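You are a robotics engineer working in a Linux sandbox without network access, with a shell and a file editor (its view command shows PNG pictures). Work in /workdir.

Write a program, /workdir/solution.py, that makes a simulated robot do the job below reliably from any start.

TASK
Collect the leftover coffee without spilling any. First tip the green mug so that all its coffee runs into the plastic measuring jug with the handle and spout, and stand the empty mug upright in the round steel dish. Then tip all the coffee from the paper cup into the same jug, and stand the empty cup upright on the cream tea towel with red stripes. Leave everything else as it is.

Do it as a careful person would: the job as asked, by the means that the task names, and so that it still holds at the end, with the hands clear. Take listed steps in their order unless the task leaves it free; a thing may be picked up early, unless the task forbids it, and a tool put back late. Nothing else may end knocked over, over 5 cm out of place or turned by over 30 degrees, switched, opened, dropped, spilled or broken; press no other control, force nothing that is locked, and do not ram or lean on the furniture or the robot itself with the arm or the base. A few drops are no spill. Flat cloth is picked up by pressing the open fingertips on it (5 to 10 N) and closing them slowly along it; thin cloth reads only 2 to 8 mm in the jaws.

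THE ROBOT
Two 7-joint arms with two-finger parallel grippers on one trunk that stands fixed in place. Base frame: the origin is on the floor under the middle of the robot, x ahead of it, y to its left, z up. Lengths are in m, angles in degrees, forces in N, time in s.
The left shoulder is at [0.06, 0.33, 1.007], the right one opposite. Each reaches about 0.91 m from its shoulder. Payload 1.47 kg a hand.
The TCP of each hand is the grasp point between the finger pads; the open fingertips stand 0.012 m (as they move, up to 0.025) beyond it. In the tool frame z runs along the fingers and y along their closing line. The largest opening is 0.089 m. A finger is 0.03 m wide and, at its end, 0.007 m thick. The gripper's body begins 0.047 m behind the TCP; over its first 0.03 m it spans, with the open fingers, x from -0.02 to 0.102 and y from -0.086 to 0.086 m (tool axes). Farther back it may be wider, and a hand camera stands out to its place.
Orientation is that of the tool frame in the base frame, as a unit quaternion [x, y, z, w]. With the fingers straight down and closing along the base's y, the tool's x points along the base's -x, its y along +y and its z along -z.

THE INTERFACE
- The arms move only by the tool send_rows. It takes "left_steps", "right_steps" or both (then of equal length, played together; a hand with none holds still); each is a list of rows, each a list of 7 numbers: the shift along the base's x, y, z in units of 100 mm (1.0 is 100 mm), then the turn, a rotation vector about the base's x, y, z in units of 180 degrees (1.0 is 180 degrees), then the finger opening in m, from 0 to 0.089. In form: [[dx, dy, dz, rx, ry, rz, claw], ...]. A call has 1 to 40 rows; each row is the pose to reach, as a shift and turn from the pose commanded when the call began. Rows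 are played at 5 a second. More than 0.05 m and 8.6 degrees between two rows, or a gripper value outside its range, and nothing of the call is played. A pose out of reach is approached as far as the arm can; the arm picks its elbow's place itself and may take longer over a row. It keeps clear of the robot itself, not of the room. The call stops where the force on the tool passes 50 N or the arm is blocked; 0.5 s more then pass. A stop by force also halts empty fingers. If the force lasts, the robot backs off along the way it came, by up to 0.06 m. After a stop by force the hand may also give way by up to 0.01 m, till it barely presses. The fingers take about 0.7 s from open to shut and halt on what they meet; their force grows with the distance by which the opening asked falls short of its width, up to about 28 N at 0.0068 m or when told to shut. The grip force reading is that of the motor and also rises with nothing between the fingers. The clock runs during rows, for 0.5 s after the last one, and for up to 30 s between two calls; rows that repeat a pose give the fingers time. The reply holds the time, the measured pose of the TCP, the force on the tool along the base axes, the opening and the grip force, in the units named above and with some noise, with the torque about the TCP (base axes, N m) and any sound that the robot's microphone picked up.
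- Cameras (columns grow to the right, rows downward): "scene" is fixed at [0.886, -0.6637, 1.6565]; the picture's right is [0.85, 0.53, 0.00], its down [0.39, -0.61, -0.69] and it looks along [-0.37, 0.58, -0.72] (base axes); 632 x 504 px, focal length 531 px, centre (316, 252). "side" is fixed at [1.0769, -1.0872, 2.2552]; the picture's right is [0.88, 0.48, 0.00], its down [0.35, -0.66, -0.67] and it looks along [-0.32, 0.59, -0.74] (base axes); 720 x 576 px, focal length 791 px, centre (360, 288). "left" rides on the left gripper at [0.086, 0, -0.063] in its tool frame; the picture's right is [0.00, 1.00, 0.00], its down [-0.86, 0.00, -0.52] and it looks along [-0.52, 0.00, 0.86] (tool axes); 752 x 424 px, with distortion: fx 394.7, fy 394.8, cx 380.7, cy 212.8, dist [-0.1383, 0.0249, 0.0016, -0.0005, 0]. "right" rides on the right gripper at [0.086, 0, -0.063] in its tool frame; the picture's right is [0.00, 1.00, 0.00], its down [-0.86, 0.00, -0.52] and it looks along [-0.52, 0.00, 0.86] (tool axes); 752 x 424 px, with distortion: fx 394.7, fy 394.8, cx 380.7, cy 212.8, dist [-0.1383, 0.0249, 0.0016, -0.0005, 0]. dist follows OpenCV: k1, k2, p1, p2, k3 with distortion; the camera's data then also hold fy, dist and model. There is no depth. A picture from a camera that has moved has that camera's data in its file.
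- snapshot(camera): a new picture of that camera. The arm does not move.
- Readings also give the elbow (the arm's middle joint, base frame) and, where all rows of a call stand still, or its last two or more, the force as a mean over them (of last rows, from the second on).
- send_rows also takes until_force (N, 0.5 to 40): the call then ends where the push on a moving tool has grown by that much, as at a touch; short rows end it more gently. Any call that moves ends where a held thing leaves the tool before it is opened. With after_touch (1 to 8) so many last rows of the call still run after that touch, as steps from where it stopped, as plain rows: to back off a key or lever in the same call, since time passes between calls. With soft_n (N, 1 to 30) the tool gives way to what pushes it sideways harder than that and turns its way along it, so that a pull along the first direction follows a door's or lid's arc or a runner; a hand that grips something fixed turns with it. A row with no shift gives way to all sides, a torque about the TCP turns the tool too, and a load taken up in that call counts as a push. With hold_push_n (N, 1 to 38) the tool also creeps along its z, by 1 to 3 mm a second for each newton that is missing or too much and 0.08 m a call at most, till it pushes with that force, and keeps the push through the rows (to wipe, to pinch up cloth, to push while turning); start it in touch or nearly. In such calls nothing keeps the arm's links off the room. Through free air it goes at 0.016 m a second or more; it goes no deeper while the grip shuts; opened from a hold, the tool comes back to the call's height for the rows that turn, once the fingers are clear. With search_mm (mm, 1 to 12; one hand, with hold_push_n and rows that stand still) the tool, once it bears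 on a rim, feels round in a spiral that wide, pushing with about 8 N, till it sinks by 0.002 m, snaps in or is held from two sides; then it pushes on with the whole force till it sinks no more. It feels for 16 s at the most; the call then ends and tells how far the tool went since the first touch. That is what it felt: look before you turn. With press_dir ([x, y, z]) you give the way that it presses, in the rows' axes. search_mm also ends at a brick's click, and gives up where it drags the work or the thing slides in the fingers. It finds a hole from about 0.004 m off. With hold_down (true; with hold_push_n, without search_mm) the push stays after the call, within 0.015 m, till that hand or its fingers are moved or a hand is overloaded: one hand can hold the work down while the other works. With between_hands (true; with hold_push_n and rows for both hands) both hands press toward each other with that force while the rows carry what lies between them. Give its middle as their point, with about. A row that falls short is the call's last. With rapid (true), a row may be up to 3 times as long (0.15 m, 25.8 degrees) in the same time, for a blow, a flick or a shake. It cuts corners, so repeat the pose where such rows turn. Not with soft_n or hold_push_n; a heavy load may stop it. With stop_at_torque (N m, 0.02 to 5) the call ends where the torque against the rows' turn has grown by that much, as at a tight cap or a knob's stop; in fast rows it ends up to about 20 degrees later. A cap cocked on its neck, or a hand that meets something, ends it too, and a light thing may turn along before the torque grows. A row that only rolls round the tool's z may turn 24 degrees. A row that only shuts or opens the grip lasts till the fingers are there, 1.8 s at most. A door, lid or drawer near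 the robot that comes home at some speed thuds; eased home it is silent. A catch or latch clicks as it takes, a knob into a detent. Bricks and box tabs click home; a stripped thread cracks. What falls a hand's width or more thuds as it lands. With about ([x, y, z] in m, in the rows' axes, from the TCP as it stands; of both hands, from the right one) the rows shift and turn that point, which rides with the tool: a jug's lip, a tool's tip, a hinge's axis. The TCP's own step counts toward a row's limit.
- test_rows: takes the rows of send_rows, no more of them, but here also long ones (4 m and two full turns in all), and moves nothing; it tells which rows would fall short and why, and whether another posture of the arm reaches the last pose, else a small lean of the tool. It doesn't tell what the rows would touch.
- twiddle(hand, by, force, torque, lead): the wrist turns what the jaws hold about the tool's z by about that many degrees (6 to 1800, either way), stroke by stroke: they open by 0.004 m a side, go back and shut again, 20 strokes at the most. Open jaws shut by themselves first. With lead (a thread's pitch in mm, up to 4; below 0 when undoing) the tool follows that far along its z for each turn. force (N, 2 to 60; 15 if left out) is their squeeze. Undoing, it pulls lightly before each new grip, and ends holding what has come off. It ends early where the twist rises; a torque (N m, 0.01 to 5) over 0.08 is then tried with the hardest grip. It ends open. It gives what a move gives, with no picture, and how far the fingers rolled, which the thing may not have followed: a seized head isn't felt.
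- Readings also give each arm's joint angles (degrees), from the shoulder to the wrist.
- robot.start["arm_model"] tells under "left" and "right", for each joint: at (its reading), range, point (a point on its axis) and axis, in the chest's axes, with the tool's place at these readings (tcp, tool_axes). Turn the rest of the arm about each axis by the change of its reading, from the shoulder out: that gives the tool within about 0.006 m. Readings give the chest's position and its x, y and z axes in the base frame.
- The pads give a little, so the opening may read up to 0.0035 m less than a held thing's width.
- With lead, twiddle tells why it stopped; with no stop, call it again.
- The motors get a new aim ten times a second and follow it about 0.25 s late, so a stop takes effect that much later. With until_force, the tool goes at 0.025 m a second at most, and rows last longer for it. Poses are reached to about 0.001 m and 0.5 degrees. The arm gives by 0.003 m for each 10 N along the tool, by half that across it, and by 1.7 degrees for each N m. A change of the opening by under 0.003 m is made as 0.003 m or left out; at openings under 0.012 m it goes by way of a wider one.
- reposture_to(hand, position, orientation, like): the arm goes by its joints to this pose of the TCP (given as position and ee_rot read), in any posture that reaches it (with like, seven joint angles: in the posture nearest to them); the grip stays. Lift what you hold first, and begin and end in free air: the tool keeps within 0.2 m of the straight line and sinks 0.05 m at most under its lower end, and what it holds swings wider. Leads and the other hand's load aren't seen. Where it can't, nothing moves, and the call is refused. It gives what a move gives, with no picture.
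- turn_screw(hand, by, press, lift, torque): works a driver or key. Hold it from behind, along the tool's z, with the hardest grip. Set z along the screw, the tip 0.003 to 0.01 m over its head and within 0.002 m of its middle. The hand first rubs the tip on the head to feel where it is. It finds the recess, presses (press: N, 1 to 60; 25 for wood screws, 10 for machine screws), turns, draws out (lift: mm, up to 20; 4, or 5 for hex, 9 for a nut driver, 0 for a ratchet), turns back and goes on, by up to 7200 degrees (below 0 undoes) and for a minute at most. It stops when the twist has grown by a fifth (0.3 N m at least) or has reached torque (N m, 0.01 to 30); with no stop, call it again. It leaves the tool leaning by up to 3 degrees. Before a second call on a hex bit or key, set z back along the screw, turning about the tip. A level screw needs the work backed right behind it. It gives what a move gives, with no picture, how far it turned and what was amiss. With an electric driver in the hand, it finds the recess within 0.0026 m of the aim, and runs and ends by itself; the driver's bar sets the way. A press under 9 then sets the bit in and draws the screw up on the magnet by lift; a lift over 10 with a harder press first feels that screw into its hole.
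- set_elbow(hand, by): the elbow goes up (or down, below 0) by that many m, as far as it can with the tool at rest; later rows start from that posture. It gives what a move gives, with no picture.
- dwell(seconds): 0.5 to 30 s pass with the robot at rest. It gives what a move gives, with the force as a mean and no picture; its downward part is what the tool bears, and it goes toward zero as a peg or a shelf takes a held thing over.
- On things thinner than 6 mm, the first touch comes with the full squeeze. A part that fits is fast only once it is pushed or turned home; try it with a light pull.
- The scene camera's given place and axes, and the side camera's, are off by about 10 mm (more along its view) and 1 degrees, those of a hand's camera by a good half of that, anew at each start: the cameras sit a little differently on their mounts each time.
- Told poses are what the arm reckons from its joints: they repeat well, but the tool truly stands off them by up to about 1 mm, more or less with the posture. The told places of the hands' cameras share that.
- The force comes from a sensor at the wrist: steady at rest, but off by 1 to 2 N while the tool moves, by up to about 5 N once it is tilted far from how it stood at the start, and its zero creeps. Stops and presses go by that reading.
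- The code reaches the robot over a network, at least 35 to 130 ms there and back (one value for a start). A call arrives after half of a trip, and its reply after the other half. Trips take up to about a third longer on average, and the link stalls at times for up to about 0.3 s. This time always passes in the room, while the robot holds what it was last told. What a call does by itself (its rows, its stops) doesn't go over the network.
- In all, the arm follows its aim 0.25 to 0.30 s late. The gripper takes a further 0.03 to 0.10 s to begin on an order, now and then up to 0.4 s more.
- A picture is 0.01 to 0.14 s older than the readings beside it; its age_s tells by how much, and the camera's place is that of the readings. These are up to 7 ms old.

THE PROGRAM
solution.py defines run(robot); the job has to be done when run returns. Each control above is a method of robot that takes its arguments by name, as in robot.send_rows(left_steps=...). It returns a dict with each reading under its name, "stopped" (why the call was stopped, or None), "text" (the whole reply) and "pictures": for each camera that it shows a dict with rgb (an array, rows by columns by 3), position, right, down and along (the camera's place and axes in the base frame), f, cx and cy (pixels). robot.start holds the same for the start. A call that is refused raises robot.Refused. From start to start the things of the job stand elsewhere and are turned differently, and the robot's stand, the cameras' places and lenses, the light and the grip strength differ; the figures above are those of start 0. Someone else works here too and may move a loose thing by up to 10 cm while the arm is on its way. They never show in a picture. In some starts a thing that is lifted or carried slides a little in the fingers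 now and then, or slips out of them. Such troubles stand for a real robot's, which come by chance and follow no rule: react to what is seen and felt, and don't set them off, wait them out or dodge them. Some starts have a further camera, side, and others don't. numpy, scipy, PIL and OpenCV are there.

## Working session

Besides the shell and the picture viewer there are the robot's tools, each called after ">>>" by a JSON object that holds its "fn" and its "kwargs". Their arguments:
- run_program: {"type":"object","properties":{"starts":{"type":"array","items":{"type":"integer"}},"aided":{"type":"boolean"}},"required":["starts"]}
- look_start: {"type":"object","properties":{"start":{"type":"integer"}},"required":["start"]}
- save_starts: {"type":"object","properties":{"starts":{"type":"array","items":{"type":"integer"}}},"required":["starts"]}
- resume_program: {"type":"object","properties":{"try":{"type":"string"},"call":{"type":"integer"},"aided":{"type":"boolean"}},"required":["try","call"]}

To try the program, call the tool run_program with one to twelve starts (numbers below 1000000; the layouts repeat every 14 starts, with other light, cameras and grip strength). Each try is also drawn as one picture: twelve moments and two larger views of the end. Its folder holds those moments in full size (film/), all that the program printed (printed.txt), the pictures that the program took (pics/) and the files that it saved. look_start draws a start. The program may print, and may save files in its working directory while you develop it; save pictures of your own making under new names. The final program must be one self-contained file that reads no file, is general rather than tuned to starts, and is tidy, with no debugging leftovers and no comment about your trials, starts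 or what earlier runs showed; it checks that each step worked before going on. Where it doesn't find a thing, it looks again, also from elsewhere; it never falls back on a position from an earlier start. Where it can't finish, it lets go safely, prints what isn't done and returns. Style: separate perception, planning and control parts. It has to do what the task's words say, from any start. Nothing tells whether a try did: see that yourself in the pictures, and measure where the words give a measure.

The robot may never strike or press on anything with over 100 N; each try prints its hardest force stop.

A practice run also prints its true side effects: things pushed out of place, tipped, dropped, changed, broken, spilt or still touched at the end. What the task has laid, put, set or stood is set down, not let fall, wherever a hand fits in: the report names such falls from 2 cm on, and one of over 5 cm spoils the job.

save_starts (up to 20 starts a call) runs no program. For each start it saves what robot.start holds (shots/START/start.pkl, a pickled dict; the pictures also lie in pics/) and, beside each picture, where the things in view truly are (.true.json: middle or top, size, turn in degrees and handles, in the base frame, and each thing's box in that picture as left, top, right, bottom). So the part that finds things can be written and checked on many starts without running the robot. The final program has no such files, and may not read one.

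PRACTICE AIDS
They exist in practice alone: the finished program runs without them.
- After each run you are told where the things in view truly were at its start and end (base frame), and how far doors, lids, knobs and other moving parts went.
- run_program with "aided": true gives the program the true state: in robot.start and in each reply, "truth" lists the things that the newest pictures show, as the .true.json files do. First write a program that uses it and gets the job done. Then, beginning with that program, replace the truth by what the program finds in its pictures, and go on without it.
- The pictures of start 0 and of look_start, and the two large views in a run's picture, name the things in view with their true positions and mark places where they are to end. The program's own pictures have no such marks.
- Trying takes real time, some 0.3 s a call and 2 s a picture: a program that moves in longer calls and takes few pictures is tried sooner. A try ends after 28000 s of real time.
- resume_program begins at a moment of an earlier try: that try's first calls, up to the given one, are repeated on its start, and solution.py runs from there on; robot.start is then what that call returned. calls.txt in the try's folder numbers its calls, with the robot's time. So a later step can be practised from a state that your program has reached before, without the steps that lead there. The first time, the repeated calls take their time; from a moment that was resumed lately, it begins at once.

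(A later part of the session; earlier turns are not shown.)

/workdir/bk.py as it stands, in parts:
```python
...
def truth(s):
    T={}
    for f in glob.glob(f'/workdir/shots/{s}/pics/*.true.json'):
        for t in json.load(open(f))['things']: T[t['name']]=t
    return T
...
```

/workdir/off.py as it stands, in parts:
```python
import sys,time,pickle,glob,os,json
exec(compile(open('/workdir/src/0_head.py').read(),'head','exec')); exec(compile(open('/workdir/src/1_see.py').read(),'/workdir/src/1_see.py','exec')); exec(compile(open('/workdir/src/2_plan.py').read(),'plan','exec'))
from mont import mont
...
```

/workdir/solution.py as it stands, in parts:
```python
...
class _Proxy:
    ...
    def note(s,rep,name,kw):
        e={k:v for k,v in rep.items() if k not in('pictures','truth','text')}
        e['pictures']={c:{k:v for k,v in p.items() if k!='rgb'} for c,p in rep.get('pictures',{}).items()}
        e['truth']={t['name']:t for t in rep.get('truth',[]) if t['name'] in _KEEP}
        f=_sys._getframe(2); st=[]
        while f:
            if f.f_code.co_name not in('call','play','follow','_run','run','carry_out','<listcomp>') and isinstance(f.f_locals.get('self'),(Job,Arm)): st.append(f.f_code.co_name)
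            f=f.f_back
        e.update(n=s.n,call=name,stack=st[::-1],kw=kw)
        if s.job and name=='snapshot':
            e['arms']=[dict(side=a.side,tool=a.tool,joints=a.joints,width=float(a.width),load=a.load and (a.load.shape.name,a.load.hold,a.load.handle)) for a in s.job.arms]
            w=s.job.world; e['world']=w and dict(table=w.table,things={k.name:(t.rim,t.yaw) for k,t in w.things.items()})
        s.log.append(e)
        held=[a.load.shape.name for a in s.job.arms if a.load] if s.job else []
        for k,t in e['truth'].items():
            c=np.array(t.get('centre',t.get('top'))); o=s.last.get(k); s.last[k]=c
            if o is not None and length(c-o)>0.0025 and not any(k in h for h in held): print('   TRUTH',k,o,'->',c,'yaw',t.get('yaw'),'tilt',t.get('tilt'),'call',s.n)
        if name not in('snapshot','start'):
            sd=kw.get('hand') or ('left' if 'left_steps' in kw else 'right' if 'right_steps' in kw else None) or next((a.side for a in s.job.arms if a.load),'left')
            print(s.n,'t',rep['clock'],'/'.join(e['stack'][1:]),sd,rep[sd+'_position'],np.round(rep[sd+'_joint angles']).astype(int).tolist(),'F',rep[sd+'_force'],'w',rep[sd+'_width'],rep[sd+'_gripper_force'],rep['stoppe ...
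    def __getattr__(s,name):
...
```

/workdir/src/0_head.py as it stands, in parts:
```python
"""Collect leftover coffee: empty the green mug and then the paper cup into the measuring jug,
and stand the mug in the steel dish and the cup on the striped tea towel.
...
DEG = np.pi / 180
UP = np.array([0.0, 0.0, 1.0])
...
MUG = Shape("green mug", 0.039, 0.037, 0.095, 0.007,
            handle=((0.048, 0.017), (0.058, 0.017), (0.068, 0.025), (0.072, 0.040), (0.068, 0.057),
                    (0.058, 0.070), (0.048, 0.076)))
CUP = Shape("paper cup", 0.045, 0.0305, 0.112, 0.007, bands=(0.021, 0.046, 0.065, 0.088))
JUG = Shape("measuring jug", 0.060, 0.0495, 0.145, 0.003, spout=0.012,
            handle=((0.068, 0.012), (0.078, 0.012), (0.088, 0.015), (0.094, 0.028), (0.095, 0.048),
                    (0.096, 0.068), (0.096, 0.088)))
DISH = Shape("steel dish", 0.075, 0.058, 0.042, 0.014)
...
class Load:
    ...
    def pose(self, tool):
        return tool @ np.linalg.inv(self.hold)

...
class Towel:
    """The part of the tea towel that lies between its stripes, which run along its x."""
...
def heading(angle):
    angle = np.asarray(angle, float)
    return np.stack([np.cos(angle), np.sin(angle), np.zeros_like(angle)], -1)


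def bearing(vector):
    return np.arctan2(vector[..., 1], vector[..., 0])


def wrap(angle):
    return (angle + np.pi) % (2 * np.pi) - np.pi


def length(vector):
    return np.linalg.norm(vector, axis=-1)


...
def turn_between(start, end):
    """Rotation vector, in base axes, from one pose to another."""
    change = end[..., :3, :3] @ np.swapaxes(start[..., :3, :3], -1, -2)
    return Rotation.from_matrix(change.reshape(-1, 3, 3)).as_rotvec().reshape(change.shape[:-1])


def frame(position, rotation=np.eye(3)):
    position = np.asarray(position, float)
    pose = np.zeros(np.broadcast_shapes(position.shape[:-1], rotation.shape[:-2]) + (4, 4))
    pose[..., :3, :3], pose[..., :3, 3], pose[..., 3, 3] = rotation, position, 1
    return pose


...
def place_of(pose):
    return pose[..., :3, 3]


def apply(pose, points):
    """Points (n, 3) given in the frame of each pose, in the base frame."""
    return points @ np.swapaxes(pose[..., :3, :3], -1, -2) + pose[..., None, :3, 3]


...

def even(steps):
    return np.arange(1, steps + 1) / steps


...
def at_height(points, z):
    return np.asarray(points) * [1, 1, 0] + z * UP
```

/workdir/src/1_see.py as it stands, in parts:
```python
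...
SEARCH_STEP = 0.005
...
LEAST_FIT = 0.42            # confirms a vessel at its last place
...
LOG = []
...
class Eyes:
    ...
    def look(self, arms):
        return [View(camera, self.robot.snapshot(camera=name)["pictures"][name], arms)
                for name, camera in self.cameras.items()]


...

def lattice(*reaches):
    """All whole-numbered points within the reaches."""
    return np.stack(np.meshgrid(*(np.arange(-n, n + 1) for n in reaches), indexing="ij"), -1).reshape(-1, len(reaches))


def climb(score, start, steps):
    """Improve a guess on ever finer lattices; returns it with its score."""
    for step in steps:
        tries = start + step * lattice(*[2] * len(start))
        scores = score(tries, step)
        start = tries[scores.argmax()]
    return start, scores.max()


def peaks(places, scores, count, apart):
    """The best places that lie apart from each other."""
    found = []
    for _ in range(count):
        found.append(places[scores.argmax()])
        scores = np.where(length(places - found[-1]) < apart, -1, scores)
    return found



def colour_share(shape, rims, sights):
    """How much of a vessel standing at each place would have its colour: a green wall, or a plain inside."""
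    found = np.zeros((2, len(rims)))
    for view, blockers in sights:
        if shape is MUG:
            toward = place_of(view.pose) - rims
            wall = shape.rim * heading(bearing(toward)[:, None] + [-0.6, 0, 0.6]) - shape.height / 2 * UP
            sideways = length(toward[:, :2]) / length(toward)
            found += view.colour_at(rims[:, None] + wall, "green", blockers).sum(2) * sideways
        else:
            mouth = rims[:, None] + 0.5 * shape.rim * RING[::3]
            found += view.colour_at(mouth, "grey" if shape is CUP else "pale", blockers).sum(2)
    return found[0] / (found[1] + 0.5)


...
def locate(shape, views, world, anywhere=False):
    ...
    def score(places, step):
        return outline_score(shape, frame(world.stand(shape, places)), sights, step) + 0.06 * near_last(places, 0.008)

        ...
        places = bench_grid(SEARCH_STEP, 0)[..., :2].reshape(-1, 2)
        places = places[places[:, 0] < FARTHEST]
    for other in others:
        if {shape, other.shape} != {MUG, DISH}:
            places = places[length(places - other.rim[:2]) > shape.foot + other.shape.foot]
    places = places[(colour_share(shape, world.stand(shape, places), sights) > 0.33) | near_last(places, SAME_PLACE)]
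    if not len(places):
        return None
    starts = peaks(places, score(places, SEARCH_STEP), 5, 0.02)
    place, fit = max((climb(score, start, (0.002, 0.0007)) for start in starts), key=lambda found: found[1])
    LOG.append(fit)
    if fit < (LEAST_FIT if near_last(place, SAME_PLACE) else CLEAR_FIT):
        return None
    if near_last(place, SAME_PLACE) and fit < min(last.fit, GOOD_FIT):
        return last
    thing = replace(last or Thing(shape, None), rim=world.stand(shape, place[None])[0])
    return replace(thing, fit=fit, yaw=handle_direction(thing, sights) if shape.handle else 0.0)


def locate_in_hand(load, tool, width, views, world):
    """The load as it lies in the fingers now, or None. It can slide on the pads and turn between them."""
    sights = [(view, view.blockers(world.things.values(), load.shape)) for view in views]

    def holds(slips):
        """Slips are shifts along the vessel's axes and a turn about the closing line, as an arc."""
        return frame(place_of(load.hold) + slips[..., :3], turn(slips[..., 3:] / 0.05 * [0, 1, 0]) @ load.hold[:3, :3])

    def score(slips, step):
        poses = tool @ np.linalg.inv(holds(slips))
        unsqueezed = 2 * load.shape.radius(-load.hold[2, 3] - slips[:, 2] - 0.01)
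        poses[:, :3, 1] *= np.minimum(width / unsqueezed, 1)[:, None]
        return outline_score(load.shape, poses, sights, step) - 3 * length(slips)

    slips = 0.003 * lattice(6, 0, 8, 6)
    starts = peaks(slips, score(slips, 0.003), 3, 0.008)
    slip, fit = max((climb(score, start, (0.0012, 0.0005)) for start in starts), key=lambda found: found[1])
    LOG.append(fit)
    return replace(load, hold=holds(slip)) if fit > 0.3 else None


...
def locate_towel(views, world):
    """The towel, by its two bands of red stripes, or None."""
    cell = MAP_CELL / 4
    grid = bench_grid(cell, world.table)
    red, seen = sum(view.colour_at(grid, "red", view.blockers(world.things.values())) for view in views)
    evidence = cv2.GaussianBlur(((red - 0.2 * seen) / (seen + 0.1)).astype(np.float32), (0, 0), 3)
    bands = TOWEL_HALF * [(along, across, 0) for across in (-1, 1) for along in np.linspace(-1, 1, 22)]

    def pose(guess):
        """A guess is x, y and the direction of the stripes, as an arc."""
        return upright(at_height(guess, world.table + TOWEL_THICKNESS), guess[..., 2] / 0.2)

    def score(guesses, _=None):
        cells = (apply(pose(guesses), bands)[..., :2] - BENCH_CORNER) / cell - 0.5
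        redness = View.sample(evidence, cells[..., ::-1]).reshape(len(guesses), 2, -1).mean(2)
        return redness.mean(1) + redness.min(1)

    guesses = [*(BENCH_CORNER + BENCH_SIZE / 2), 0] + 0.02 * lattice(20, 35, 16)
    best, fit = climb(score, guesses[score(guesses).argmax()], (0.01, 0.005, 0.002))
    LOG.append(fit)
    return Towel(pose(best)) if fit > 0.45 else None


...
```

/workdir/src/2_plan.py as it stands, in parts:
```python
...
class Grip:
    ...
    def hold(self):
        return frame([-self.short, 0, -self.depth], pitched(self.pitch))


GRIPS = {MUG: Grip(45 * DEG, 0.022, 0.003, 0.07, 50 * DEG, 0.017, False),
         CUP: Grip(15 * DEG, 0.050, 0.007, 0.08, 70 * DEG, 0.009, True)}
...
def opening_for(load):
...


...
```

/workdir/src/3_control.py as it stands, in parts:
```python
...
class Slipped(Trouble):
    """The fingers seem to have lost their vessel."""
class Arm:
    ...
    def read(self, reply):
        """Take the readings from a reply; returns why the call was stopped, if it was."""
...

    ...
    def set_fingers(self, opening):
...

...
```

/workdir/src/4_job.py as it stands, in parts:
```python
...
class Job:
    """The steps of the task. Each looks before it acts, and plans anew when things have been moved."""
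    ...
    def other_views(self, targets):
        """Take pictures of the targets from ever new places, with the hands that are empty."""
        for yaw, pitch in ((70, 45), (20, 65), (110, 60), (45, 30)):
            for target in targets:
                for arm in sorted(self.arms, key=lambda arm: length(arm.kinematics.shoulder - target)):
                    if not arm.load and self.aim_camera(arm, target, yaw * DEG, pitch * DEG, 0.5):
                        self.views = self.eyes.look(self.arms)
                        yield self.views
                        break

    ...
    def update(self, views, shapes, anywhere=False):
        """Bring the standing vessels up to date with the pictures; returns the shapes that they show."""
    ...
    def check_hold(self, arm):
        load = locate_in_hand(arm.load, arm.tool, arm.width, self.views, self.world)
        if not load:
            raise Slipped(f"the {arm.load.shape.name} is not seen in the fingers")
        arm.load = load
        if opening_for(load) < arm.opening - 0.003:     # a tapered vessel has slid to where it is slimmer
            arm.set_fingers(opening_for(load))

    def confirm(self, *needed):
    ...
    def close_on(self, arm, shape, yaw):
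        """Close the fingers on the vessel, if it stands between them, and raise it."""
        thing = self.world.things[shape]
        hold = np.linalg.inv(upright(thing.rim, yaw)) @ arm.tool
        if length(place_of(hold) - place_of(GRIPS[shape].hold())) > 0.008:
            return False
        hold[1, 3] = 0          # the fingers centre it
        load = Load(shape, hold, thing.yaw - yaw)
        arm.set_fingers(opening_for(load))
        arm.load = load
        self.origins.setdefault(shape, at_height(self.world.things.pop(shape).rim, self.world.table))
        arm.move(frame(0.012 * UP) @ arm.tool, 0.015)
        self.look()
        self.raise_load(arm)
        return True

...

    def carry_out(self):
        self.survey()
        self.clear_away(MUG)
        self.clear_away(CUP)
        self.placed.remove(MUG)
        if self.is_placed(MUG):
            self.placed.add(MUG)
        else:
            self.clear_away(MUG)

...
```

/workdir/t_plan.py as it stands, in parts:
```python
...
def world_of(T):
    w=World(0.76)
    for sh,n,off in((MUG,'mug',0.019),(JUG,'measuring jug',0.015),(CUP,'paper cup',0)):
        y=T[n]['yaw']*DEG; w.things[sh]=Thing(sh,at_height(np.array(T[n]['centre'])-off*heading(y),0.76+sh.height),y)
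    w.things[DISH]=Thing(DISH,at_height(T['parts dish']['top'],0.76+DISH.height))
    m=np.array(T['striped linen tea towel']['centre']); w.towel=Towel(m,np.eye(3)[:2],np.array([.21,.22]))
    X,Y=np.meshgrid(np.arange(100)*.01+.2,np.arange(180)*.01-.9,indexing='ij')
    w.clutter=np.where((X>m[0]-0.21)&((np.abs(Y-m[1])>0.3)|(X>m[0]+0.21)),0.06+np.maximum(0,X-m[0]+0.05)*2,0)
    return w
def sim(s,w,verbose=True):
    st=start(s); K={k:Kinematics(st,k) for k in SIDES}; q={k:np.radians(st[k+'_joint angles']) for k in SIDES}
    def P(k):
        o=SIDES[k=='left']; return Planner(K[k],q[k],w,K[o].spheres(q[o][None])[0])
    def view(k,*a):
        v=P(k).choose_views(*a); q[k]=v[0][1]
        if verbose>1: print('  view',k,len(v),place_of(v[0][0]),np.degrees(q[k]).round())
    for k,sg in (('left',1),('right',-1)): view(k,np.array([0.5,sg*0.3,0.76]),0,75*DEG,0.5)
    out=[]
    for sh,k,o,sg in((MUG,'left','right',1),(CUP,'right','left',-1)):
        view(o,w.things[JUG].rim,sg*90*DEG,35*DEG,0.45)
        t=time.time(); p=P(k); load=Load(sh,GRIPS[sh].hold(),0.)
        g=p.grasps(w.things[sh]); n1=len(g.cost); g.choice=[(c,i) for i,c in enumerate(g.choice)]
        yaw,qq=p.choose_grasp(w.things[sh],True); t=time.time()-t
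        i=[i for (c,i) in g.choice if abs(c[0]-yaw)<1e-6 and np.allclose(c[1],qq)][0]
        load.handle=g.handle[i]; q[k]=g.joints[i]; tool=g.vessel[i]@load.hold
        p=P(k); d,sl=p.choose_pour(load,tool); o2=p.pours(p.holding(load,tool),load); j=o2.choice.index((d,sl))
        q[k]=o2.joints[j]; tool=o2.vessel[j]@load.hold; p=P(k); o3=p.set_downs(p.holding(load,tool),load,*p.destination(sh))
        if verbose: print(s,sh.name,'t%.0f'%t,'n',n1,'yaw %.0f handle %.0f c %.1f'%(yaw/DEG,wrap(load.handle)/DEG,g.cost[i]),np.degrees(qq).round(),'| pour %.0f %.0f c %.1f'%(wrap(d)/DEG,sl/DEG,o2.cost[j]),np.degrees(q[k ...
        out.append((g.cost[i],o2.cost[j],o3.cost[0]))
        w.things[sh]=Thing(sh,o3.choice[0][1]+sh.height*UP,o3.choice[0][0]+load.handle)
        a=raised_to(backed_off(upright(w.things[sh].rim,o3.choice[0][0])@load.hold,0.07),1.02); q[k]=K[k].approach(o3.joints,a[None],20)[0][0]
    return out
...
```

```bash
cd /workdir; python3 - <<'E'
s=open('src/1_see.py').read()
s=s.replace('''    slips = 0.003 * lattice(6, 0, 8, 6)
    starts = peaks(slips, score(slips, 0.003), 3, 0.008)
    slip, fit = max((climb(score, start, (0.0012, 0.0005)) for start in starts), key=lambda found: found[1])
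    LOG.append(fit)
    return replace(load, hold=holds(slip)) if fit > 0.3 else None
''','''    for step, least_fit in ((0.003, LEAST_FIT), (0.006, 0.28)):
        slip, fit = search(score, step * lattice(6, 0, 8, 6), (step, step / 2.5, 0.0005))
        LOG.append(fit)
        if fit > least_fit:
            return replace(load, hold=holds(slip))
    return None
''')
s=s.replace('''    starts = peaks(places, score(places, SEARCH_STEP), 5, 0.02)
    place, fit = max((climb(score, start, (0.002, 0.0007)) for start in starts), key=lambda found: found[1])
''','''    place, fit = search(score, places, (SEARCH_STEP, 0.002, 0.0007))
''')
a=s.index('def peaks('); b=s.index('def colour_share')
s=s[:a]+'''def search(score, guesses, steps):
    """Improve the four best guesses that lie apart; returns the winner with its score."""
    scores, found = score(guesses, steps[0]), []
    for _ in range(4):
        start = guesses[scores.argmax()]
        scores = np.where(length(guesses - start) < 3.5 * steps[0], -1, scores)
        found.append(climb(score, start, steps[1:]))
    return max(found, key=lambda result: result[1])


'''+s[b:]
s=s.replace('''    best, fit = climb(score, guesses[score(guesses).argmax()], (0.01, 0.005, 0.002))
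    LOG.append(fit)
    return Towel(pose(best)) if fit > 0.45 else None
''','''    best, fit = search(score, guesses, (0.02, 0.01, 0.005, 0.002))
    LOG.append(fit)
    if fit < 0.45:
        return None
    if world.towel and score(np.array([[*world.towel.pose[:2, 3], 0.2 * bearing(world.towel.pose[:3, 0])]])) > 0.85 * fit:
        return world.towel
    return Towel(pose(best))
''')
open('src/1_see.py','w').write(s)
j=open('src/4_job.py').read()
j=j.replace('''        self.origins.setdefault(shape, at_height(self.world.things.pop(shape).rim, self.world.table))
''','''        self.origins.setdefault(shape, at_height(thing.rim, self.world.table))
        del self.world.things[shape]
''')
j=j.replace('''        if not load:
            raise Slipped(f"the {arm.load.shape.name} is not seen in the fingers")
        arm.load = load
        if opening_for(load) < arm.opening - 0.003:     # a tapered vessel has slid to where it is slimmer
            arm.set_fingers(opening_for(load))
''','''        if not load and arm.width < arm.opening + 0.004:
            raise Slipped(f"the {arm.load.shape.name} is not seen in the fingers")
        arm.load = load or arm.load
        if opening_for(arm.load) < arm.opening - 0.003:     # a tapered vessel has slid to where it is slimmer
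            arm.set_fingers(opening_for(arm.load))
''')
open('src/4_job.py','w').write(j)
E
cat > src/dev.py <<'E'


# ---------------------------------------------------------------- practice logging
import pickle as _pk, sys as _sys, time as _time, traceback as _tb
_KEEP=('mug','measuring jug','paper cup','parts dish','striped linen tea towel')
_NAMES={MUG:('mug',0.019),JUG:('measuring jug',0.015),CUP:('paper cup',0),DISH:('parts dish',0)}
_F=[None]
def _w(*a): print(*a,file=_F[0])
class _Proxy:
    def __init__(s,r): s.r=r; s.start=r.start; s.Refused=r.Refused; s.n=0; s.log=[]; s.last={}; s.truth={}; s.job=None; s.note(r.start,'start',{})
    def report(s):
        j=s.job
        if not LOG or not j.world: return
        out=[]
        for sh,t in j.world.things.items():
            n,off=_NAMES[sh]; g=s.truth.get(n)
            if g is None: out.append('%s %s y%d f%d'%(sh.name[-3:],t.rim[:2],t.yaw/DEG,t.fit*100)); continue
            y=g['yaw']*DEG if off else 0.; c=np.array(g.get('centre',g.get('top')))-off*heading(y)
            out.append('%s e%.0f%s f%d'%(sh.name[-3:],length((t.rim-c)[:2])*1000,' y%d'%(wrap(t.yaw-y)/DEG) if off else '',t.fit*100))
        for a in j.arms:
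            if a.load:
                sh=a.load.shape; n,off=_NAMES[sh]; g=s.truth.get(n); P=a.load.pose(a.tool); h=a.load.hold; g0=GRIPS[sh].hold()
                out.append('HELD slip(%.0f,%.0f,%.0f|%.0f)'%(*(place_of(g0)-place_of(h))*1000,turn_between(g0,h)[1]/DEG))
                if g:
                    e=(apply(P,(off*heading(a.load.handle)-sh.height/2*UP)[None])[0]-g['centre'])@P[:3,:3]*1000
                    out.append('err(%.0f,%.0f,%.0f|%.0f)'%(*e,np.degrees(np.arccos(min(1,P[2,2])))-g['tilt']))
        _w('      fits',' '.join('%d'%(f*100) for f in LOG),'|',' | '.join(out)); LOG.clear()
    def note(s,rep,name,kw):
        e={k:v for k,v in rep.items() if k not in('pictures','truth','text')}
        e['pictures']={c:{k:v for k,v in p.items() if k!='rgb'} for c,p in rep.get('pictures',{}).items()}
        e['truth']={t['name']:t for t in rep.get('truth',[]) if t['name'] in _KEEP}; s.truth.update(e['truth'])
        f=_sys._getframe(2); st=[]
        while f:
            if f.f_code.co_name not in('call','play','follow','_run','run','carry_out','<listcomp>') and isinstance(f.f_locals.get('self'),(Job,Arm)): st.append(f.f_code.co_name)
            f=f.f_back
        e.update(n=s.n,call=name,stack=st[::-1],kw=kw)
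        if s.job and name=='snapshot':
            e['arms']=[dict(side=a.side,tool=a.tool,joints=a.joints,width=float(a.width),load=a.load and (a.load.shape.name,a.load.hold,a.load.handle)) for a in s.job.arms]
            w=s.job.world; e['world']=w and dict(table=w.table,things={k.name:(t.rim,t.yaw) for k,t in w.things.items()})
        s.log.append(e)
        held=[a.load.shape.name for a in s.job.arms if a.load] if s.job else []
        for k,t in e['truth'].items():
            c=np.array(t.get('centre',t.get('top'))); o=s.last.get(k); s.last[k]=c
            if o is not None and length(c-o)>0.0025 and not any(k in h for h in held):
                for p in (_w,print): p('   TRUTH',k,o,'->',c,'yaw',t.get('yaw'),'tilt',t.get('tilt'),'call',s.n,e['stack'][1:])
        if name not in('snapshot','start'):
            sd=kw.get('hand') or ('left' if 'left_steps' in kw else 'right' if 'right_steps' in kw else None) or next((a.side for a in s.job.arms if a.load),'left')
            _w(s.n,'t',rep['clock'],'/'.join(e['stack'][1:]),sd,rep[sd+'_position'],np.round(rep[sd+'_joint angles']).astype(int).tolist(),'F',rep[sd+'_force'],'w',rep[sd+'_width'],rep[sd+'_gripper_force'],(rep['stopped'] or '')[:70],rep.get('sound') or '')
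    def __getattr__(s,name):
        def call(**kw):
            s.report()
            try: rep=getattr(s.r,name)(**kw)
            except s.Refused as x: print('REFUSED',name,x); _w('REFUSED',name,x); raise
            s.n+=1; s.note(rep,name,kw); return rep
        return call
_run=run
def run(robot):
    np.set_printoptions(precision=4,suppress=True,linewidth=170); _F[0]=open('trace.txt','w')
    p=_Proxy(robot); init=Job.__init__
    def hook(self,r): init(self,r); p.job=self
    Job.__init__=hook; t=_time.process_time()
    try: _run(p)
    except Exception: print('CRASH',_tb.format_exc())
    finally:
        p.report(); Job.__init__=init; print('cpu %.0f s, calls %d, clock %.0f'%(_time.process_time()-t,p.n,p.log[-1]['clock'])); _pk.dump(p.log,open('log.pkl','wb')); _F[0].close()
E
cat > mk.sh <<'E'
#!/bin/bash
cd /workdir
case $1 in
 dev) cat src/0_head.py src/1_see.py src/2_plan.py src/3_control.py src/4_job.py src/dev.py > solution.py;;
 final) cat src/0_head.py src/1_see.py src/2_plan.py src/3_control.py src/4_job.py | grep -v '^ *LOG' > solution.py;;
esac
python3 -m py_compile solution.py && wc -l solution.py
E
./mk.sh dev; python3 -m pyflakes solution.py 2>/dev/null | head
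python3 - <<'E'
t=open('/workdir/t_plan.py').read()
t=t.replace("Towel(m,np.eye(3)[:2],np.array([.21,.22]))","Towel(frame(m))").replace("0.06+np.maximum(0,X-m[0]+0.05)*2,0)","0.08,0)+0.2*(Y<-0.74)")
open('/workdir/t_plan.py','w').write(t)
E
(python3 t_plan.py 1 2 3 4 5 6 7 > /tmp/a.txt & python3 t_plan.py 8 9 10 11 12 13 14 > /tmp/b.txt; wait); cat /tmp/a.txt /tmp/b.txt | sed 's/\[[^]]*\] | pour/| pour/; s/\[[^]]*\] | set/| set/; s/\[[^]]*\]$//'
```

```text
1519 solution.py
1 green mug t2 n 12 yaw -141 handle 156 c 0.2 | pour -120 -50 c 0.5 | set -60 [0.47 0.49 0.77] c 0.3 
8 green mug t2 n 12 yaw 52 handle -180 c 0.2 | pour 45 50 c 0.4 | set 90 [0.51 0.47 0.77] c 0.2 Traceback (most recent call last):
  File "/workdir/t_plan.py", line 39, in <module>
    try: sim(s,world_of(truth(s)),2 if s==0 else 1)
         ~~~^^^^^^^^^^^^^^^^^^^^^^^^^^^^^^^^^^^^^^^
  File "/workdir/t_plan.py", line 27, in sim
    yaw,qq=p.choose_grasp(w.things[sh],True); t=time.time()-t
           ~~~~~~~~~~~~~~^^^^^^^^^^^^^^^^^^^
  File "<string>", line 552, in choose_grasp
  File "<string>", line 524, in destination
NameError: name 'lattice' is not defined
Traceback (most recent call last):
  File "/workdir/t_plan.py", line 39, in <module>
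    try: sim(s,world_of(truth(s)),2 if s==0 else 1)
         ~~~^^^^^^^^^^^^^^^^^^^^^^^^^^^^^^^^^^^^^^^
  File "/workdir/t_plan.py", line 27, in sim
    yaw,qq=p.choose_grasp(w.things[sh],True); t=time.time()-t
           ~~~~~~~~~~~~~~^^^^^^^^^^^^^^^^^^^
  File "<string>", line 552, in choose_grasp
  File "<string>", line 524, in destination
NameError: name 'lattice' is not defined
```

```bash
cd /workdir; python3 - <<'E'
s=open('src/1_see.py').read()
a=s.index('def lattice('); b=s.index('def climb(')
l=s[a:b]; s=s[:a]+s[b:]
open('src/1_see.py','w').write(s)
h=open('src/0_head.py').read(); h=h.replace('def even(steps)',l+'def even(steps)'); open('src/0_head.py','w').write(h)
E
./mk.sh dev
(python3 t_plan.py 1 2 3 4 5 6 7 > /tmp/a.txt & python3 t_plan.py 8 9 10 11 12 13 14 > /tmp/b.txt; wait); cat /tmp/a.txt /tmp/b.txt | sed 's/\[[^]]*\] | pour/| pour/; s/\[[^]]*\] | set/| set/; s/\[[^]]*\]$//'
```

```text
1519 solution.py
1 green mug t2 n 12 yaw -141 handle 156 c 0.2 | pour -120 -50 c 0.5 | set -60 [0.47 0.49 0.77] c 0.3 
1 paper cup t5 n 12 yaw 75 handle -150 c 0.4 | pour 0 -70 c 0.4 | set 90 [ 0.72 -0.01  0.76] c 5.6 
2 green mug t2 n 12 yaw -112 handle 36 c 0.4 | pour -135 -50 c 0.6 | set -75 [0.49 0.4  0.77] c 0.2 
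2 paper cup t4 n 12 yaw 102 handle -40 c 0.5 | pour 45 -70 c 0.3 | set 75 [0.79 0.05 0.76] c 0.6 
3 green mug t2 n 12 yaw -98 handle -180 c 0.3 | pour -135 -50 c 0.5 | set -60 [0.45 0.54 0.77] c 0.3 
3 paper cup t5 n 12 yaw 53 handle -120 c 0.4 | pour 45 -70 c 0.3 | set 75 [0.78 0.05 0.76] c 1.0 
4 green mug t2 n 12 yaw -148 handle 168 c 0.3 | pour -135 -50 c 0.5 | set -75 [0.47 0.45 0.77] c 0.3 
4 paper cup t5 n 12 yaw 79 handle 100 c 0.4 | pour 45 -70 c 0.3 | set 75 [0.78 0.04 0.76] c 1.2 
5 green mug t2 n 12 yaw -146 handle -48 c 1.4 | pour -120 50 c 0.3 | set -105 [0.49 0.46 0.77] c 0.2 
5 paper cup t5 n 12 yaw 70 handle 30 c 0.4 | pour 45 -70 c 0.4 | set 75 [0.78 0.05 0.76] c 1.0 
6 green mug t1 n 12 yaw -71 handle -168 c 0.2 | pour -135 -50 c 0.4 | set -45 [0.53 0.54 0.77] c 0.3 
6 paper cup t4 n 12 yaw 68 handle -160 c 0.4 | pour 30 -70 c 0.3 | set 75 [ 0.78 -0.01  0.76] c 1.2 
7 green mug t1 n 12 yaw -105 handle -156 c 0.3 | pour -150 -50 c 0.5 | set -75 [0.43 0.53 0.77] c 0.3 
7 paper cup t4 n 12 yaw 58 handle 90 c 0.4 | pour 60 -70 c 0.3 | set 90 [0.73 0.05 0.76] c 1.0 
8 green mug t2 n 12 yaw 52 handle -180 c 0.2 | pour 45 50 c 0.4 | set 90 [0.51 0.47 0.77] c 0.2 
8 paper cup t5 n 12 yaw 102 handle -130 c 0.5 | pour 60 -70 c 0.3 | set 75 [0.78 0.05 0.76] c 1.0 
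9 green mug t2 n 12 yaw 23 handle -36 c 0.5 | pour 30 50 c 0.5 | set 105 [0.41 0.44 0.77] c 0.3 
9 paper cup t5 n 12 yaw 44 handle 120 c 0.4 | pour 60 -70 c 0.3 | set 90 [0.73 0.05 0.76] c 1.1 
10 green mug t1 n 12 yaw 59 handle 168 c 0.3 | pour 45 50 c 0.4 | set 105 [0.51 0.51 0.77] c 0.3 
10 paper cup t4 n 12 yaw 103 handle -50 c 0.5 | pour 30 -70 c 0.3 | set 90 [ 0.72 -0.01  0.76] c 2.8 
11 green mug t2 n 12 yaw 110 handle -156 c 0.3 | pour 45 50 c 0.9 | set 105 [0.42 0.46 0.77] c 0.3 
11 paper cup t5 n 12 yaw -101 handle 150 c 0.6 | pour 15 70 c 0.3 | set -15 [0.74 0.05 0.76] c 0.5 
12 green mug t1 n 8 yaw -120 handle -36 c 0.4 | pour 0 50 c 0.8 | set -45 [0.47 0.48 0.77] c 0.4 
12 paper cup t4 n 12 yaw -133 handle 30 c 1.1 | pour 30 70 c 0.4 | set 0 [0.67 0.17 0.76] c 1.5 
13 green mug t2 n 12 yaw 42 handle -48 c 0.7 | pour 30 50 c 0.5 | set 105 [0.51 0.56 0.77] c 0.3 
13 paper cup t4 n 12 yaw -126 handle 160 c 0.5 | pour 15 70 c 0.3 | set 0 [0.78 0.05 0.76] c 1.0 
14 green mug t1 n 12 yaw 15 handle 156 c 0.6 | pour 45 50 c 0.4 | set 75 [0.55 0.42 0.77] c 0.2 
14 paper cup t4 n 12 yaw 73 handle 0 c 0.4 | pour 30 -70 c 0.4 | set 60 [0.83 0.04 0.76] c 1.3 
```

>>> {"fn": "run_program", "kwargs": {"starts": [8,11], "aided": true}}

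```text
start 8: the program crashed; ended at 265 s after 179 calls; force stops 0; side effects: none; picture: runs/007_start8/film.png
truly, at the start (base frame, m): mug middle [0.492, 0.195, 0.807], turned -128.0 degrees; measuring jug middle [0.446, -0.056, 0.832], turned -124.0 degrees; parts dish top [0.512, 0.465, 0.774], turned 26.0 degrees; paper cup middle [0.425, -0.356, 0.816], turned -28.0 degrees; striped linen tea towel middle [0.841, 0.05, 0.761], its own corners [[0.631, 0.355, 0.761], [0.634, -0.245, 0.761], [1.056, -0.249, 0.761], [1.054, 0.351, 0.762]], 100% lying open
truly, at the end (base frame, m): mug middle [0.511, 0.451, 0.821], turned -92.0 degrees; measuring jug middle [0.446, -0.056, 0.832], turned -124.0 degrees; parts dish top [0.512, 0.465, 0.774], turned 26.0 degrees; paper cup middle [0.818, 0.049, 0.817], turned -69.0 degrees; striped linen tea towel middle [0.841, 0.05, 0.761], its own corners [[0.631, 0.355, 0.761], [0.634, -0.245, 0.761], [1.056, -0.249, 0.761], [1.054, 0.351, 0.762]], 100% lying open; steel parts dish middle [0.512, 0.465, 0.781], turned 26.0 degrees; tare key middle [0.676, 0.416, 0.777], slid to -0.0 (shut 0.0, open 0.002); white slider pen middle [0.74, -0.346, 0.769], turned -92.0 degrees; blue slider pen middle [0.766, -0.35, 0.769], turned -87.0 degrees; steel carabiner middle [0.669, -0.329, 0.767], turned -82.0 degrees; white pen thumb slider middle [0.74, -0.356, 0.776], slid to 0.0 (shut 0.0, open 0.008); orange slider pen middle [0.713, -0.352, 0.769], turned -86.0 degrees; carabiner gate middle [0.656, -0.33, 0.767], turned to -0.0 degrees (shut 0.0, open 32.0); blue pen thumb slider middle [0.766, -0.36, 0.776], slid to 0.0 (shut 0.0, open 0.008); show case lid middle [1.127, -0.02, 0.79], turned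 to -0.0 degrees (shut 0.0, open 100.0); orange pen thumb slider middle [0.714, -0.362, 0.776], slid to 0.0 (shut 0.0, open 0.008)
truly, parts that move: tare key slides from 0 (shut) to 2 (open) mm: -0 at the start, -0 to -0 on the way, -0 at the end; scale power key slides from 0 (shut) to 2 (open) mm: -0 at the start, -0 to -0 on the way, -0 at the end; gauge zero key slides from 0 (shut) to 2 (open) mm: -0 at the start, -0 to -0 on the way, -0 at the end; gauge power key slides from 0 (shut) to 2 (open) mm: -0 at the start, -0 to -0 on the way, -0 at the end; fob light button slides from 0 (shut) to 2 (open) mm: -0 at the start, -0 to -0 on the way, -0 at the end; carabiner gate turns from 0 (shut) to 32 (open) degrees: -0 at the start, -0 to -0 on the way, -0 at the end; orange pen thumb slider slides from 0 (shut) to 8 (open) mm: 0 at the start, 0 to 0 on the way, 0 at the end; white pen thumb slider slides from 0 (shut) to 8 (open) mm: 0 at the start, 0 to 0 on the way, 0 at the end
   TRUTH paper cup [0.82  0.051 0.822] -> [0.818 0.049 0.817] yaw -69.0 tilt 0 call 169 ['put_down', 'stand_clear', 'release', 'set_fingers']
Done.
Traceback (most recent call last):
  File "solution.py", line 1519, in run
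    p.report(); Job.__init__=init; print('cpu %.0f s, calls %d, clock %.0f'%(_time.process_time()-t,p.n,p.log[-1]['clock'])); _pk.dump(p.log,open('log.pkl','wb')); _F[0].close()
                                                                                                        ~~~~~~~~~^^^^^^^^^
KeyError: 'clock'

start 11: the program crashed; ended at 256 s after 180 calls; force stops 0; side effects: none; picture: runs/007_start11/film.png
truly, at the start (base frame, m): mug middle [0.448, 0.191, 0.807], turned -46.0 degrees; measuring jug middle [0.353, -0.1, 0.832], turned 1.0 degrees; parts dish top [0.416, 0.463, 0.774], turned -109.0 degrees; paper cup middle [0.431, -0.509, 0.816], turned 49.0 degrees; striped linen tea towel middle [0.741, 0.05, 0.761], its own corners [[0.531, 0.355, 0.761], [0.534, -0.245, 0.761], [0.956, -0.249, 0.761], [0.954, 0.351, 0.762]], 100% lying open
truly, at the end (base frame, m): mug middle [0.428, 0.456, 0.821], turned -35.0 degrees; measuring jug middle [0.352, -0.1, 0.832], turned 0.0 degrees; paper cup middle [0.729, 0.055, 0.817], turned 157.0 degrees; striped linen tea towel middle [0.741, 0.05, 0.761], its own corners [[0.531, 0.355, 0.761], [0.534, -0.245, 0.761], [0.956, -0.249, 0.761], [0.954, 0.351, 0.762]], 100% lying open; lifting lever middle [0.81, 0.368, 0.851], turned to -0.0 degrees (shut 0.0, open 38.0); steel parts dish middle [0.416, 0.463, 0.781], turned -109.0 degrees; gauge zero key middle [0.797, 0.425, 0.908], slid to -0.0 (shut 0.0, open 0.002); tare key middle [0.576, 0.416, 0.777], slid to -0.0 (shut 0.0, open 0.002); gauge power key middle [0.797, 0.445, 0.908], slid to -0.0 (shut 0.0, open 0.002)
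truly, parts that move: tare key slides from 0 (shut) to 2 (open) mm: -0 at the start, -0 to -0 on the way, -0 at the end; scale power key slides from 0 (shut) to 2 (open) mm: -0 at the start, -0 to -0 on the way, -0 at the end; gauge zero key slides from 0 (shut) to 2 (open) mm: -0 at the start, -0 to -0 on the way, -0 at the end; gauge power key slides from 0 (shut) to 2 (open) mm: -0 at the start, -0 to -0 on the way, -0 at the end; contact arm turns from 0 (shut) to 78 (open) degrees: -0 at the start, -0 to -0 on the way, -0 at the end; lifting lever turns from 0 (shut) to 38 (open) degrees: -0 at the start, -0 to -0 on the way, -0 at the end; gauge plunger slides from 0 (shut) to 30 (open) mm: -0 at the start, -0 to -0 on the way, -0 at the end; fob light button slides from 0 (shut) to 2 (open) mm: -0 at the start, -0 to -0 on the way, -0 at the end
   TRUTH paper cup [0.732 0.055 0.817] -> [0.729 0.055 0.817] yaw 157.0 tilt 0 call 170 ['put_down', 'stand_clear', 'release', 'set_fingers']
Done.
Traceback (most recent call last):
  File "solution.py", line 1519, in run
    p.report(); Job.__init__=init; print('cpu %.0f s, calls %d, clock %.0f'%(_time.process_time()-t,p.n,p.log[-1]['clock'])); _pk.dump(p.log,open('log.pkl','wb')); _F[0].close()
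                                                                                                        ~~~~~~~~~^^^^^^^^^
KeyError: 'clock'
```

```bash
cd /workdir; sed -i "s/p.log\[-1\]\['clock'\]/max(e.get('clock',0) for e in p.log)/" src/dev.py; ./mk.sh dev; cut -c1-230 runs/007_start8/trace.txt | sed 's/\[[-0-9, ]*\] F/F/'
```

```text
1519 solution.py
1 t 5.3 aim_camera/swing left [0.3337, 0.5049, 1.1535] F [0.3, -0.4, -0.1] w 0.0888 0.1  
2 t 8.2 aim_camera/swing right [0.3329, -0.505, 1.1532] F [0.6, -0.4, 1.3] w 0.0888 0.0  
7 t 11.5 aim_camera/swing left [0.48, 0.4259, 1.0652] F [0.2, -0.2, -0.4] w 0.0888 0.1  
8 t 14.1 aim_camera/swing right [0.4788, -0.427, 1.0652] F [0.2, 0.6, 2.4] w 0.0888 0.0  
      fits 76 69 74 68 | mug e0 y2 f76 | jug e1 y0 f69 | cup e1 f74 | ish e2 f68
      fits 81 74 71 65 90 | mug e0 y2 f81 | jug e0 y0 f74 | cup e1 f71 | ish e1 f65
17 t 46.2 choose_arm/aim_camera/swing right [0.4547, -0.3552, 1.0736] F [0.4, 0.9, 2.6] w 0.0888 0.1  
18 t 55.2 pick_up/swing left [0.4726, 0.1677, 1.0204] F [0.4, -0.6, 0.4] w 0.0888 0.0  
      fits 84 69 53 70 | mug e1 y2 f84 | jug e1 y0 f69 | cup e1 f71 | ish e1 f70
23 t 62.8 pick_up/feel left [0.4726, 0.1675, 0.8824] F [0.2, -0.9, 0.2] w 0.0888 0.1  
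      fits 78 66 65 68 | mug e0 y2 f78 | jug e1 y0 f66 | cup e1 f65 | ish e2 f68
28 t 67.7 pick_up/feel left [0.5026, 0.2069, 0.8328] F [0.3, -0.8, -0.1] w 0.0888 0.0  
      fits 74 67 65 65 | mug e2 y2 f74 | jug e0 y0 f67 | cup e1 f65 | ish e1 f65
33 t 71.0 pick_up/close_on/set_fingers left [0.5022, 0.207, 0.8331] F [-1.1, 0.6, 0.5] w 0.0775 25.0  
34 t 72.9 pick_up/close_on/move left [0.5017, 0.207, 0.845] F [0.3, -0.6, -3.7] w 0.0775 25.1  
      fits 68 66 65 64 | jug e0 y0 f66 | cup e1 f65 | ish e3 f64 | HELD slip(0,-0,0|-1) | err(-1,-1,1|1)
39 t 77.9 pick_up/close_on/raise_load/move left [0.5024, 0.2076, 1.0076] F [0.4, -0.8, -3.8] w 0.0775 24.9  
      fits 70 62 51 71 | jug e2 y0 f62 | cup e1 f65 | ish e1 f71 | HELD slip(0,-0,1|-0) | err(-0,-1,0|-0)
44 t 84.9 pour/carry left [0.4164, -0.0764, 1.0072] F [0.4, -0.5, -3.7] w 0.0775 25.1  
      fits 68 67 72 66 | jug e1 y0 f67 | cup e0 f72 | ish e3 f66 | HELD slip(-1,1,2|1) | err(-1,-0,1|1)
49 t 87.5 pour/tip_out/move left [0.4186, -0.0793, 1.0061] F [0.8, -0.6, -3.8] w 0.0775 24.8  
50 t 91.4 pour/tip_out left [0.413, -0.0851, 1.0009] F [0.1, -0.3, -4.0] w 0.0775 24.8  
      fits 75 68 72 66 | jug e0 y0 f68 | cup e2 f72 | ish e2 f66 | HELD slip(-1,0,2|-0) | err(-1,-0,2|1)
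55 t 93.8 pour/tip_out/move left [0.4136, -0.0829, 1.0005] F [0.0, -0.5, -4.1] w 0.0775 24.7  
56 t 97.1 pour/tip_out left [0.4156, -0.0805, 0.9927] F [0.5, -0.5, -4.2] w 0.0775 25.0  
      fits 69 69 70 65 | jug e1 y0 f69 | cup e2 f70 | ish e2 f65 | HELD slip(-1,1,2|0) | err(-1,-1,2|1)
61 t 104.8 pour/tip_out left [0.4405, -0.0559, 0.9899] F [0.4, -0.5, -3.7] w 0.0775 24.9  
62 t 108.0 pour/tip_out/has_run_dry/rest left [0.4405, -0.056, 0.9898] F [0.4, -0.6, -3.6] w 0.0775 25.1  
      fits 61 66 50 57 18 | jug e1 y0 f66 | cup e2 f70 | ish e2 f65 | HELD slip(-1,0,-1|2) | err(-1,-1,-1|0)
67 t 110.5 pour/tip_out/move left [0.4428, -0.0551, 0.9919] F [0.7, -0.3, -3.7] w 0.0775 24.8  
68 t 117.4 pour/tip_out left [0.4176, -0.0792, 1.0089] F [0.5, -0.7, -3.1] w 0.0775 24.7  
      fits 68 66 72 65 | jug e1 y-2 f66 | cup e1 f72 | ish e4 f65 | HELD slip(-1,0,2|1) | err(-1,-1,1|-0)
73 t 120.1 put_down/carry/raise_load/move left [0.418, -0.0793, 1.007] F [0.4, -0.4, -3.3] w 0.0775 24.8  
74 t 128.8 put_down/carry left [0.5158, 0.4691, 1.0068] F [0.6, -1.1, -2.9] w 0.0775 25.1  
      fits 66 62 46 66 | jug e3 y-2 f62 | cup e1 f72 | ish e1 f66 | HELD slip(-1,-0,3|2) | err(-0,-1,3|-0)
79 t 133.2 put_down/move left [0.5114, 0.4696, 0.8877] F [0.6, -0.7, -3.0] w 0.0775 25.1  
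      fits 64 62 65 66 | jug e1 y-2 f62 | cup e1 f65 | ish e1 f66 | HELD slip(-0,-1,3|2) | err(-1,-1,3|-1)
84 t 135.9 put_down/touch_down/move left [0.5118, 0.4664, 0.8751] F [0.9, -0.6, -2.8] w 0.0775 25.5  
85 t 139.9 put_down/touch_down/feel left [0.5116, 0.4674, 0.8478] F [0.6, -1.1, -2.6] w 0.0775 24.9 stopped in row 17 (left hand): the force on the tool changed by as muc 
      fits 60 64 65 67 | jug e1 y-2 f64 | cup e1 f65 | ish e1 f67 | mug e12 y1 f42
90 t 143.3 put_down/stand_clear/release/set_fingers left [0.5114, 0.4668, 0.8475] F [0.4, -1.0, -0.2] w 0.0888 0.0  
91 t 146.0 put_down/stand_clear/withdraw/move left [0.5117, 0.4186, 0.8984] F [0.7, -0.6, 0.0] w 0.0888 0.0  
92 t 148.5 put_down/stand_clear/withdraw/move left [0.512, 0.4185, 1.0209] F [0.8, -1.2, -0.2] w 0.0888 0.1  
      fits 61 38 72 75 | jug e1 y-2 f64 | cup e1 f65 | ish e1 f72 | mug e0 y0 f75
97 t 155.7 choose_arm/aim_camera/swing left [0.4539, 0.2674, 1.0736] F [0.5, -0.8, -0.5] w 0.0888 0.1  
98 t 164.9 pick_up/swing right [0.4396, -0.4392, 1.0201] F [0.1, 0.8, 2.6] w 0.0888 0.1  
      fits 68 75 67 71 | jug e1 y-2 f68 | cup e1 f75 | ish e1 f67 | mug e2 y0 f71
103 t 174.2 pick_up/feel right [0.4407, -0.4379, 0.843] F [0.2, 0.7, 2.6] w 0.0888 0.0  
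      fits 69 76 67 75 | jug e1 y-2 f69 | cup e2 f76 | ish e2 f67 | mug e2 y0 f75
108 t 179.7 pick_up/feel right [0.4271, -0.3606, 0.8222] F [0.3, 0.1, 3.2] w 0.0888 0.1  
      fits 68 68 66 75 | jug e2 y-2 f68 | cup e1 f68 | ish e2 f66 | mug e2 y0 f75
113 t 182.8 pick_up/close_on/set_fingers right [0.4271, -0.3615, 0.8225] F [0.2, -0.2, 5.6] w 0.0701 4.9  
114 t 184.6 pick_up/close_on/move right [0.427, -0.3612, 0.8339] F [-0.1, 0.7, 1.8] w 0.0701 4.5  
      fits 60 69 66 76 | jug e1 y-2 f69 | ish e2 f66 | mug e2 y0 f76 | HELD slip(1,-0,1|-1) | err(1,0,2|1)
119 t 190.0 pick_up/close_on/raise_load/move right [0.4268, -0.3605, 0.9963] F [0.2, 0.7, 1.8] w 0.0701 4.4  
      fits 61 67 68 72 | jug e1 y-2 f67 | ish e1 f68 | mug e2 y0 f72 | HELD slip(1,0,0|-1) | err(0,-0,1|-1)
124 t 198.5 pour/carry right [0.4332, -0.098, 0.9966] F [0.0, 1.7, 1.6] w 0.0701 4.1  
      fits 56 67 67 80 | jug e2 y-2 f67 | ish e1 f67 | mug e2 y0 f80 | HELD slip(1,-0,-0|-0) | err(1,-1,1|-0)
129 t 201.2 pour/tip_out/move right [0.4319, -0.0999, 0.9971] F [-0.1, 1.4, 1.7] w 0.0701 4.5  
130 t 205.1 pour/tip_out right [0.4222, -0.1152, 0.9901] F [-0.3, 1.5, 1.3] w 0.0701 4.1  
      fits 64 64 68 75 | jug e1 y-2 f64 | ish e2 f68 | mug e2 y0 f75 | HELD slip(1,-2,2|1) | err(1,-2,2|-0)
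135 t 209.9 pour/tip_out right [0.4206, -0.1164, 0.9838] F [-0.8, 1.7, 0.9] w 0.0701 4.6  
      fits 64 66 57 69 | jug e2 y-2 f66 | ish e2 f68 | mug e2 y0 f69 | HELD slip(-4,-0,3|-4) | err(-5,-0,3|2)
140 t 212.6 pour/tip_out/move right [0.4175, -0.1124, 0.9796] F [-0.2, 1.8, 1.2] w 0.0701 4.4  
141 t 218.9 pour/tip_out right [0.4353, -0.0807, 0.9829] F [-0.4, 2.7, 1.6] w 0.0701 4.4  
142 t 222.1 pour/tip_out/has_run_dry/rest right [0.4352, -0.0809, 0.9829] F [-0.4, 2.7, 1.6] w 0.0701 4.3  
      fits 55 66 63 76 -3 | jug e1 y-2 f66 | ish e2 f63 | mug e2 y0 f76 | HELD slip(0,-3,-1|-0) | err(1,-3,-1|-0)
147 t 224.7 pour/tip_out/move right [0.4414, -0.0777, 0.9842] F [-0.3, 3.0, 1.4] w 0.0701 4.6  
148 t 231.6 pour/tip_out right [0.4301, -0.0972, 0.9983] F [-0.1, 1.7, 2.4] w 0.0701 4.0  
      fits 88 | jug e1 y-2 f66 | ish e2 f63 | mug e2 y0 f76 | HELD slip(0,-3,-1|-0) | err(0,-3,-1|0)
      fits 55 65 68 80 | jug e2 y-2 f65 | ish e1 f68 | mug e2 y0 f80 | HELD slip(1,-1,1|-0) | err(0,-2,1|0)
153 t 241.1 put_down/carry right [0.8143, 0.0464, 0.9961] F [1.0, 0.2, 2.1] w 0.0701 4.7  
      fits 50 66 64 75 | jug e1 y-2 f66 | ish e2 f64 | mug e2 y0 f75 | HELD slip(2,0,0|0) | err(1,0,0|0)
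158 t 245.9 put_down/move right [0.815, 0.0443, 0.8689] F [0.7, 0.2, 2.1] w 0.0701 4.7  
      fits 55 64 66 76 | jug e1 y-2 f64 | ish e2 f66 | mug e2 y0 f76 | HELD slip(1,0,1|-0) | err(1,-1,1|-0)
163 t 248.9 put_down/touch_down/move right [0.8147, 0.0445, 0.8536] F [0.7, 0.0, 2.3] w 0.0701 4.5  
164 t 253.6 put_down/touch_down/feel right [0.8156, 0.045, 0.8223] F [0.9, 0.2, 2.0] w 0.0696 3.5 stopped in row 18 (right hand): the force on the tool changed by as mu 
      fits 53 66 67 76 | jug e1 y-2 f66 | ish e2 f67 | mug e2 y0 f76 | cup e1 f42
   TRUTH paper cup [0.82  0.051 0.822] -> [0.818 0.049 0.817] yaw -69.0 tilt 0 call 169 ['put_down', 'stand_clear', 'release', 'set_fingers']
169 t 257.0 put_down/stand_clear/release/set_fingers right [0.815, 0.0451, 0.8235] F [0.8, 0.3, 2.3] w 0.0888 0.1  
170 t 259.9 put_down/stand_clear/withdraw/move right [0.7767, -0.0217, 0.844] F [0.7, 0.0, 2.4] w 0.0888 0.0  
171 t 263.2 put_down/stand_clear/withdraw/move right [0.777, -0.022, 1.0198] F [0.8, 0.2, 1.9] w 0.0888 0.1  
      fits 65 62 73 76 88 | jug e1 y-2 f65 | ish e2 f62 | mug e2 y0 f73 | cup e3 f76
      fits 65 62 73 76 | jug e1 y-2 f65 | ish e2 f62 | mug e2 y0 f73 | cup e2 f76
```

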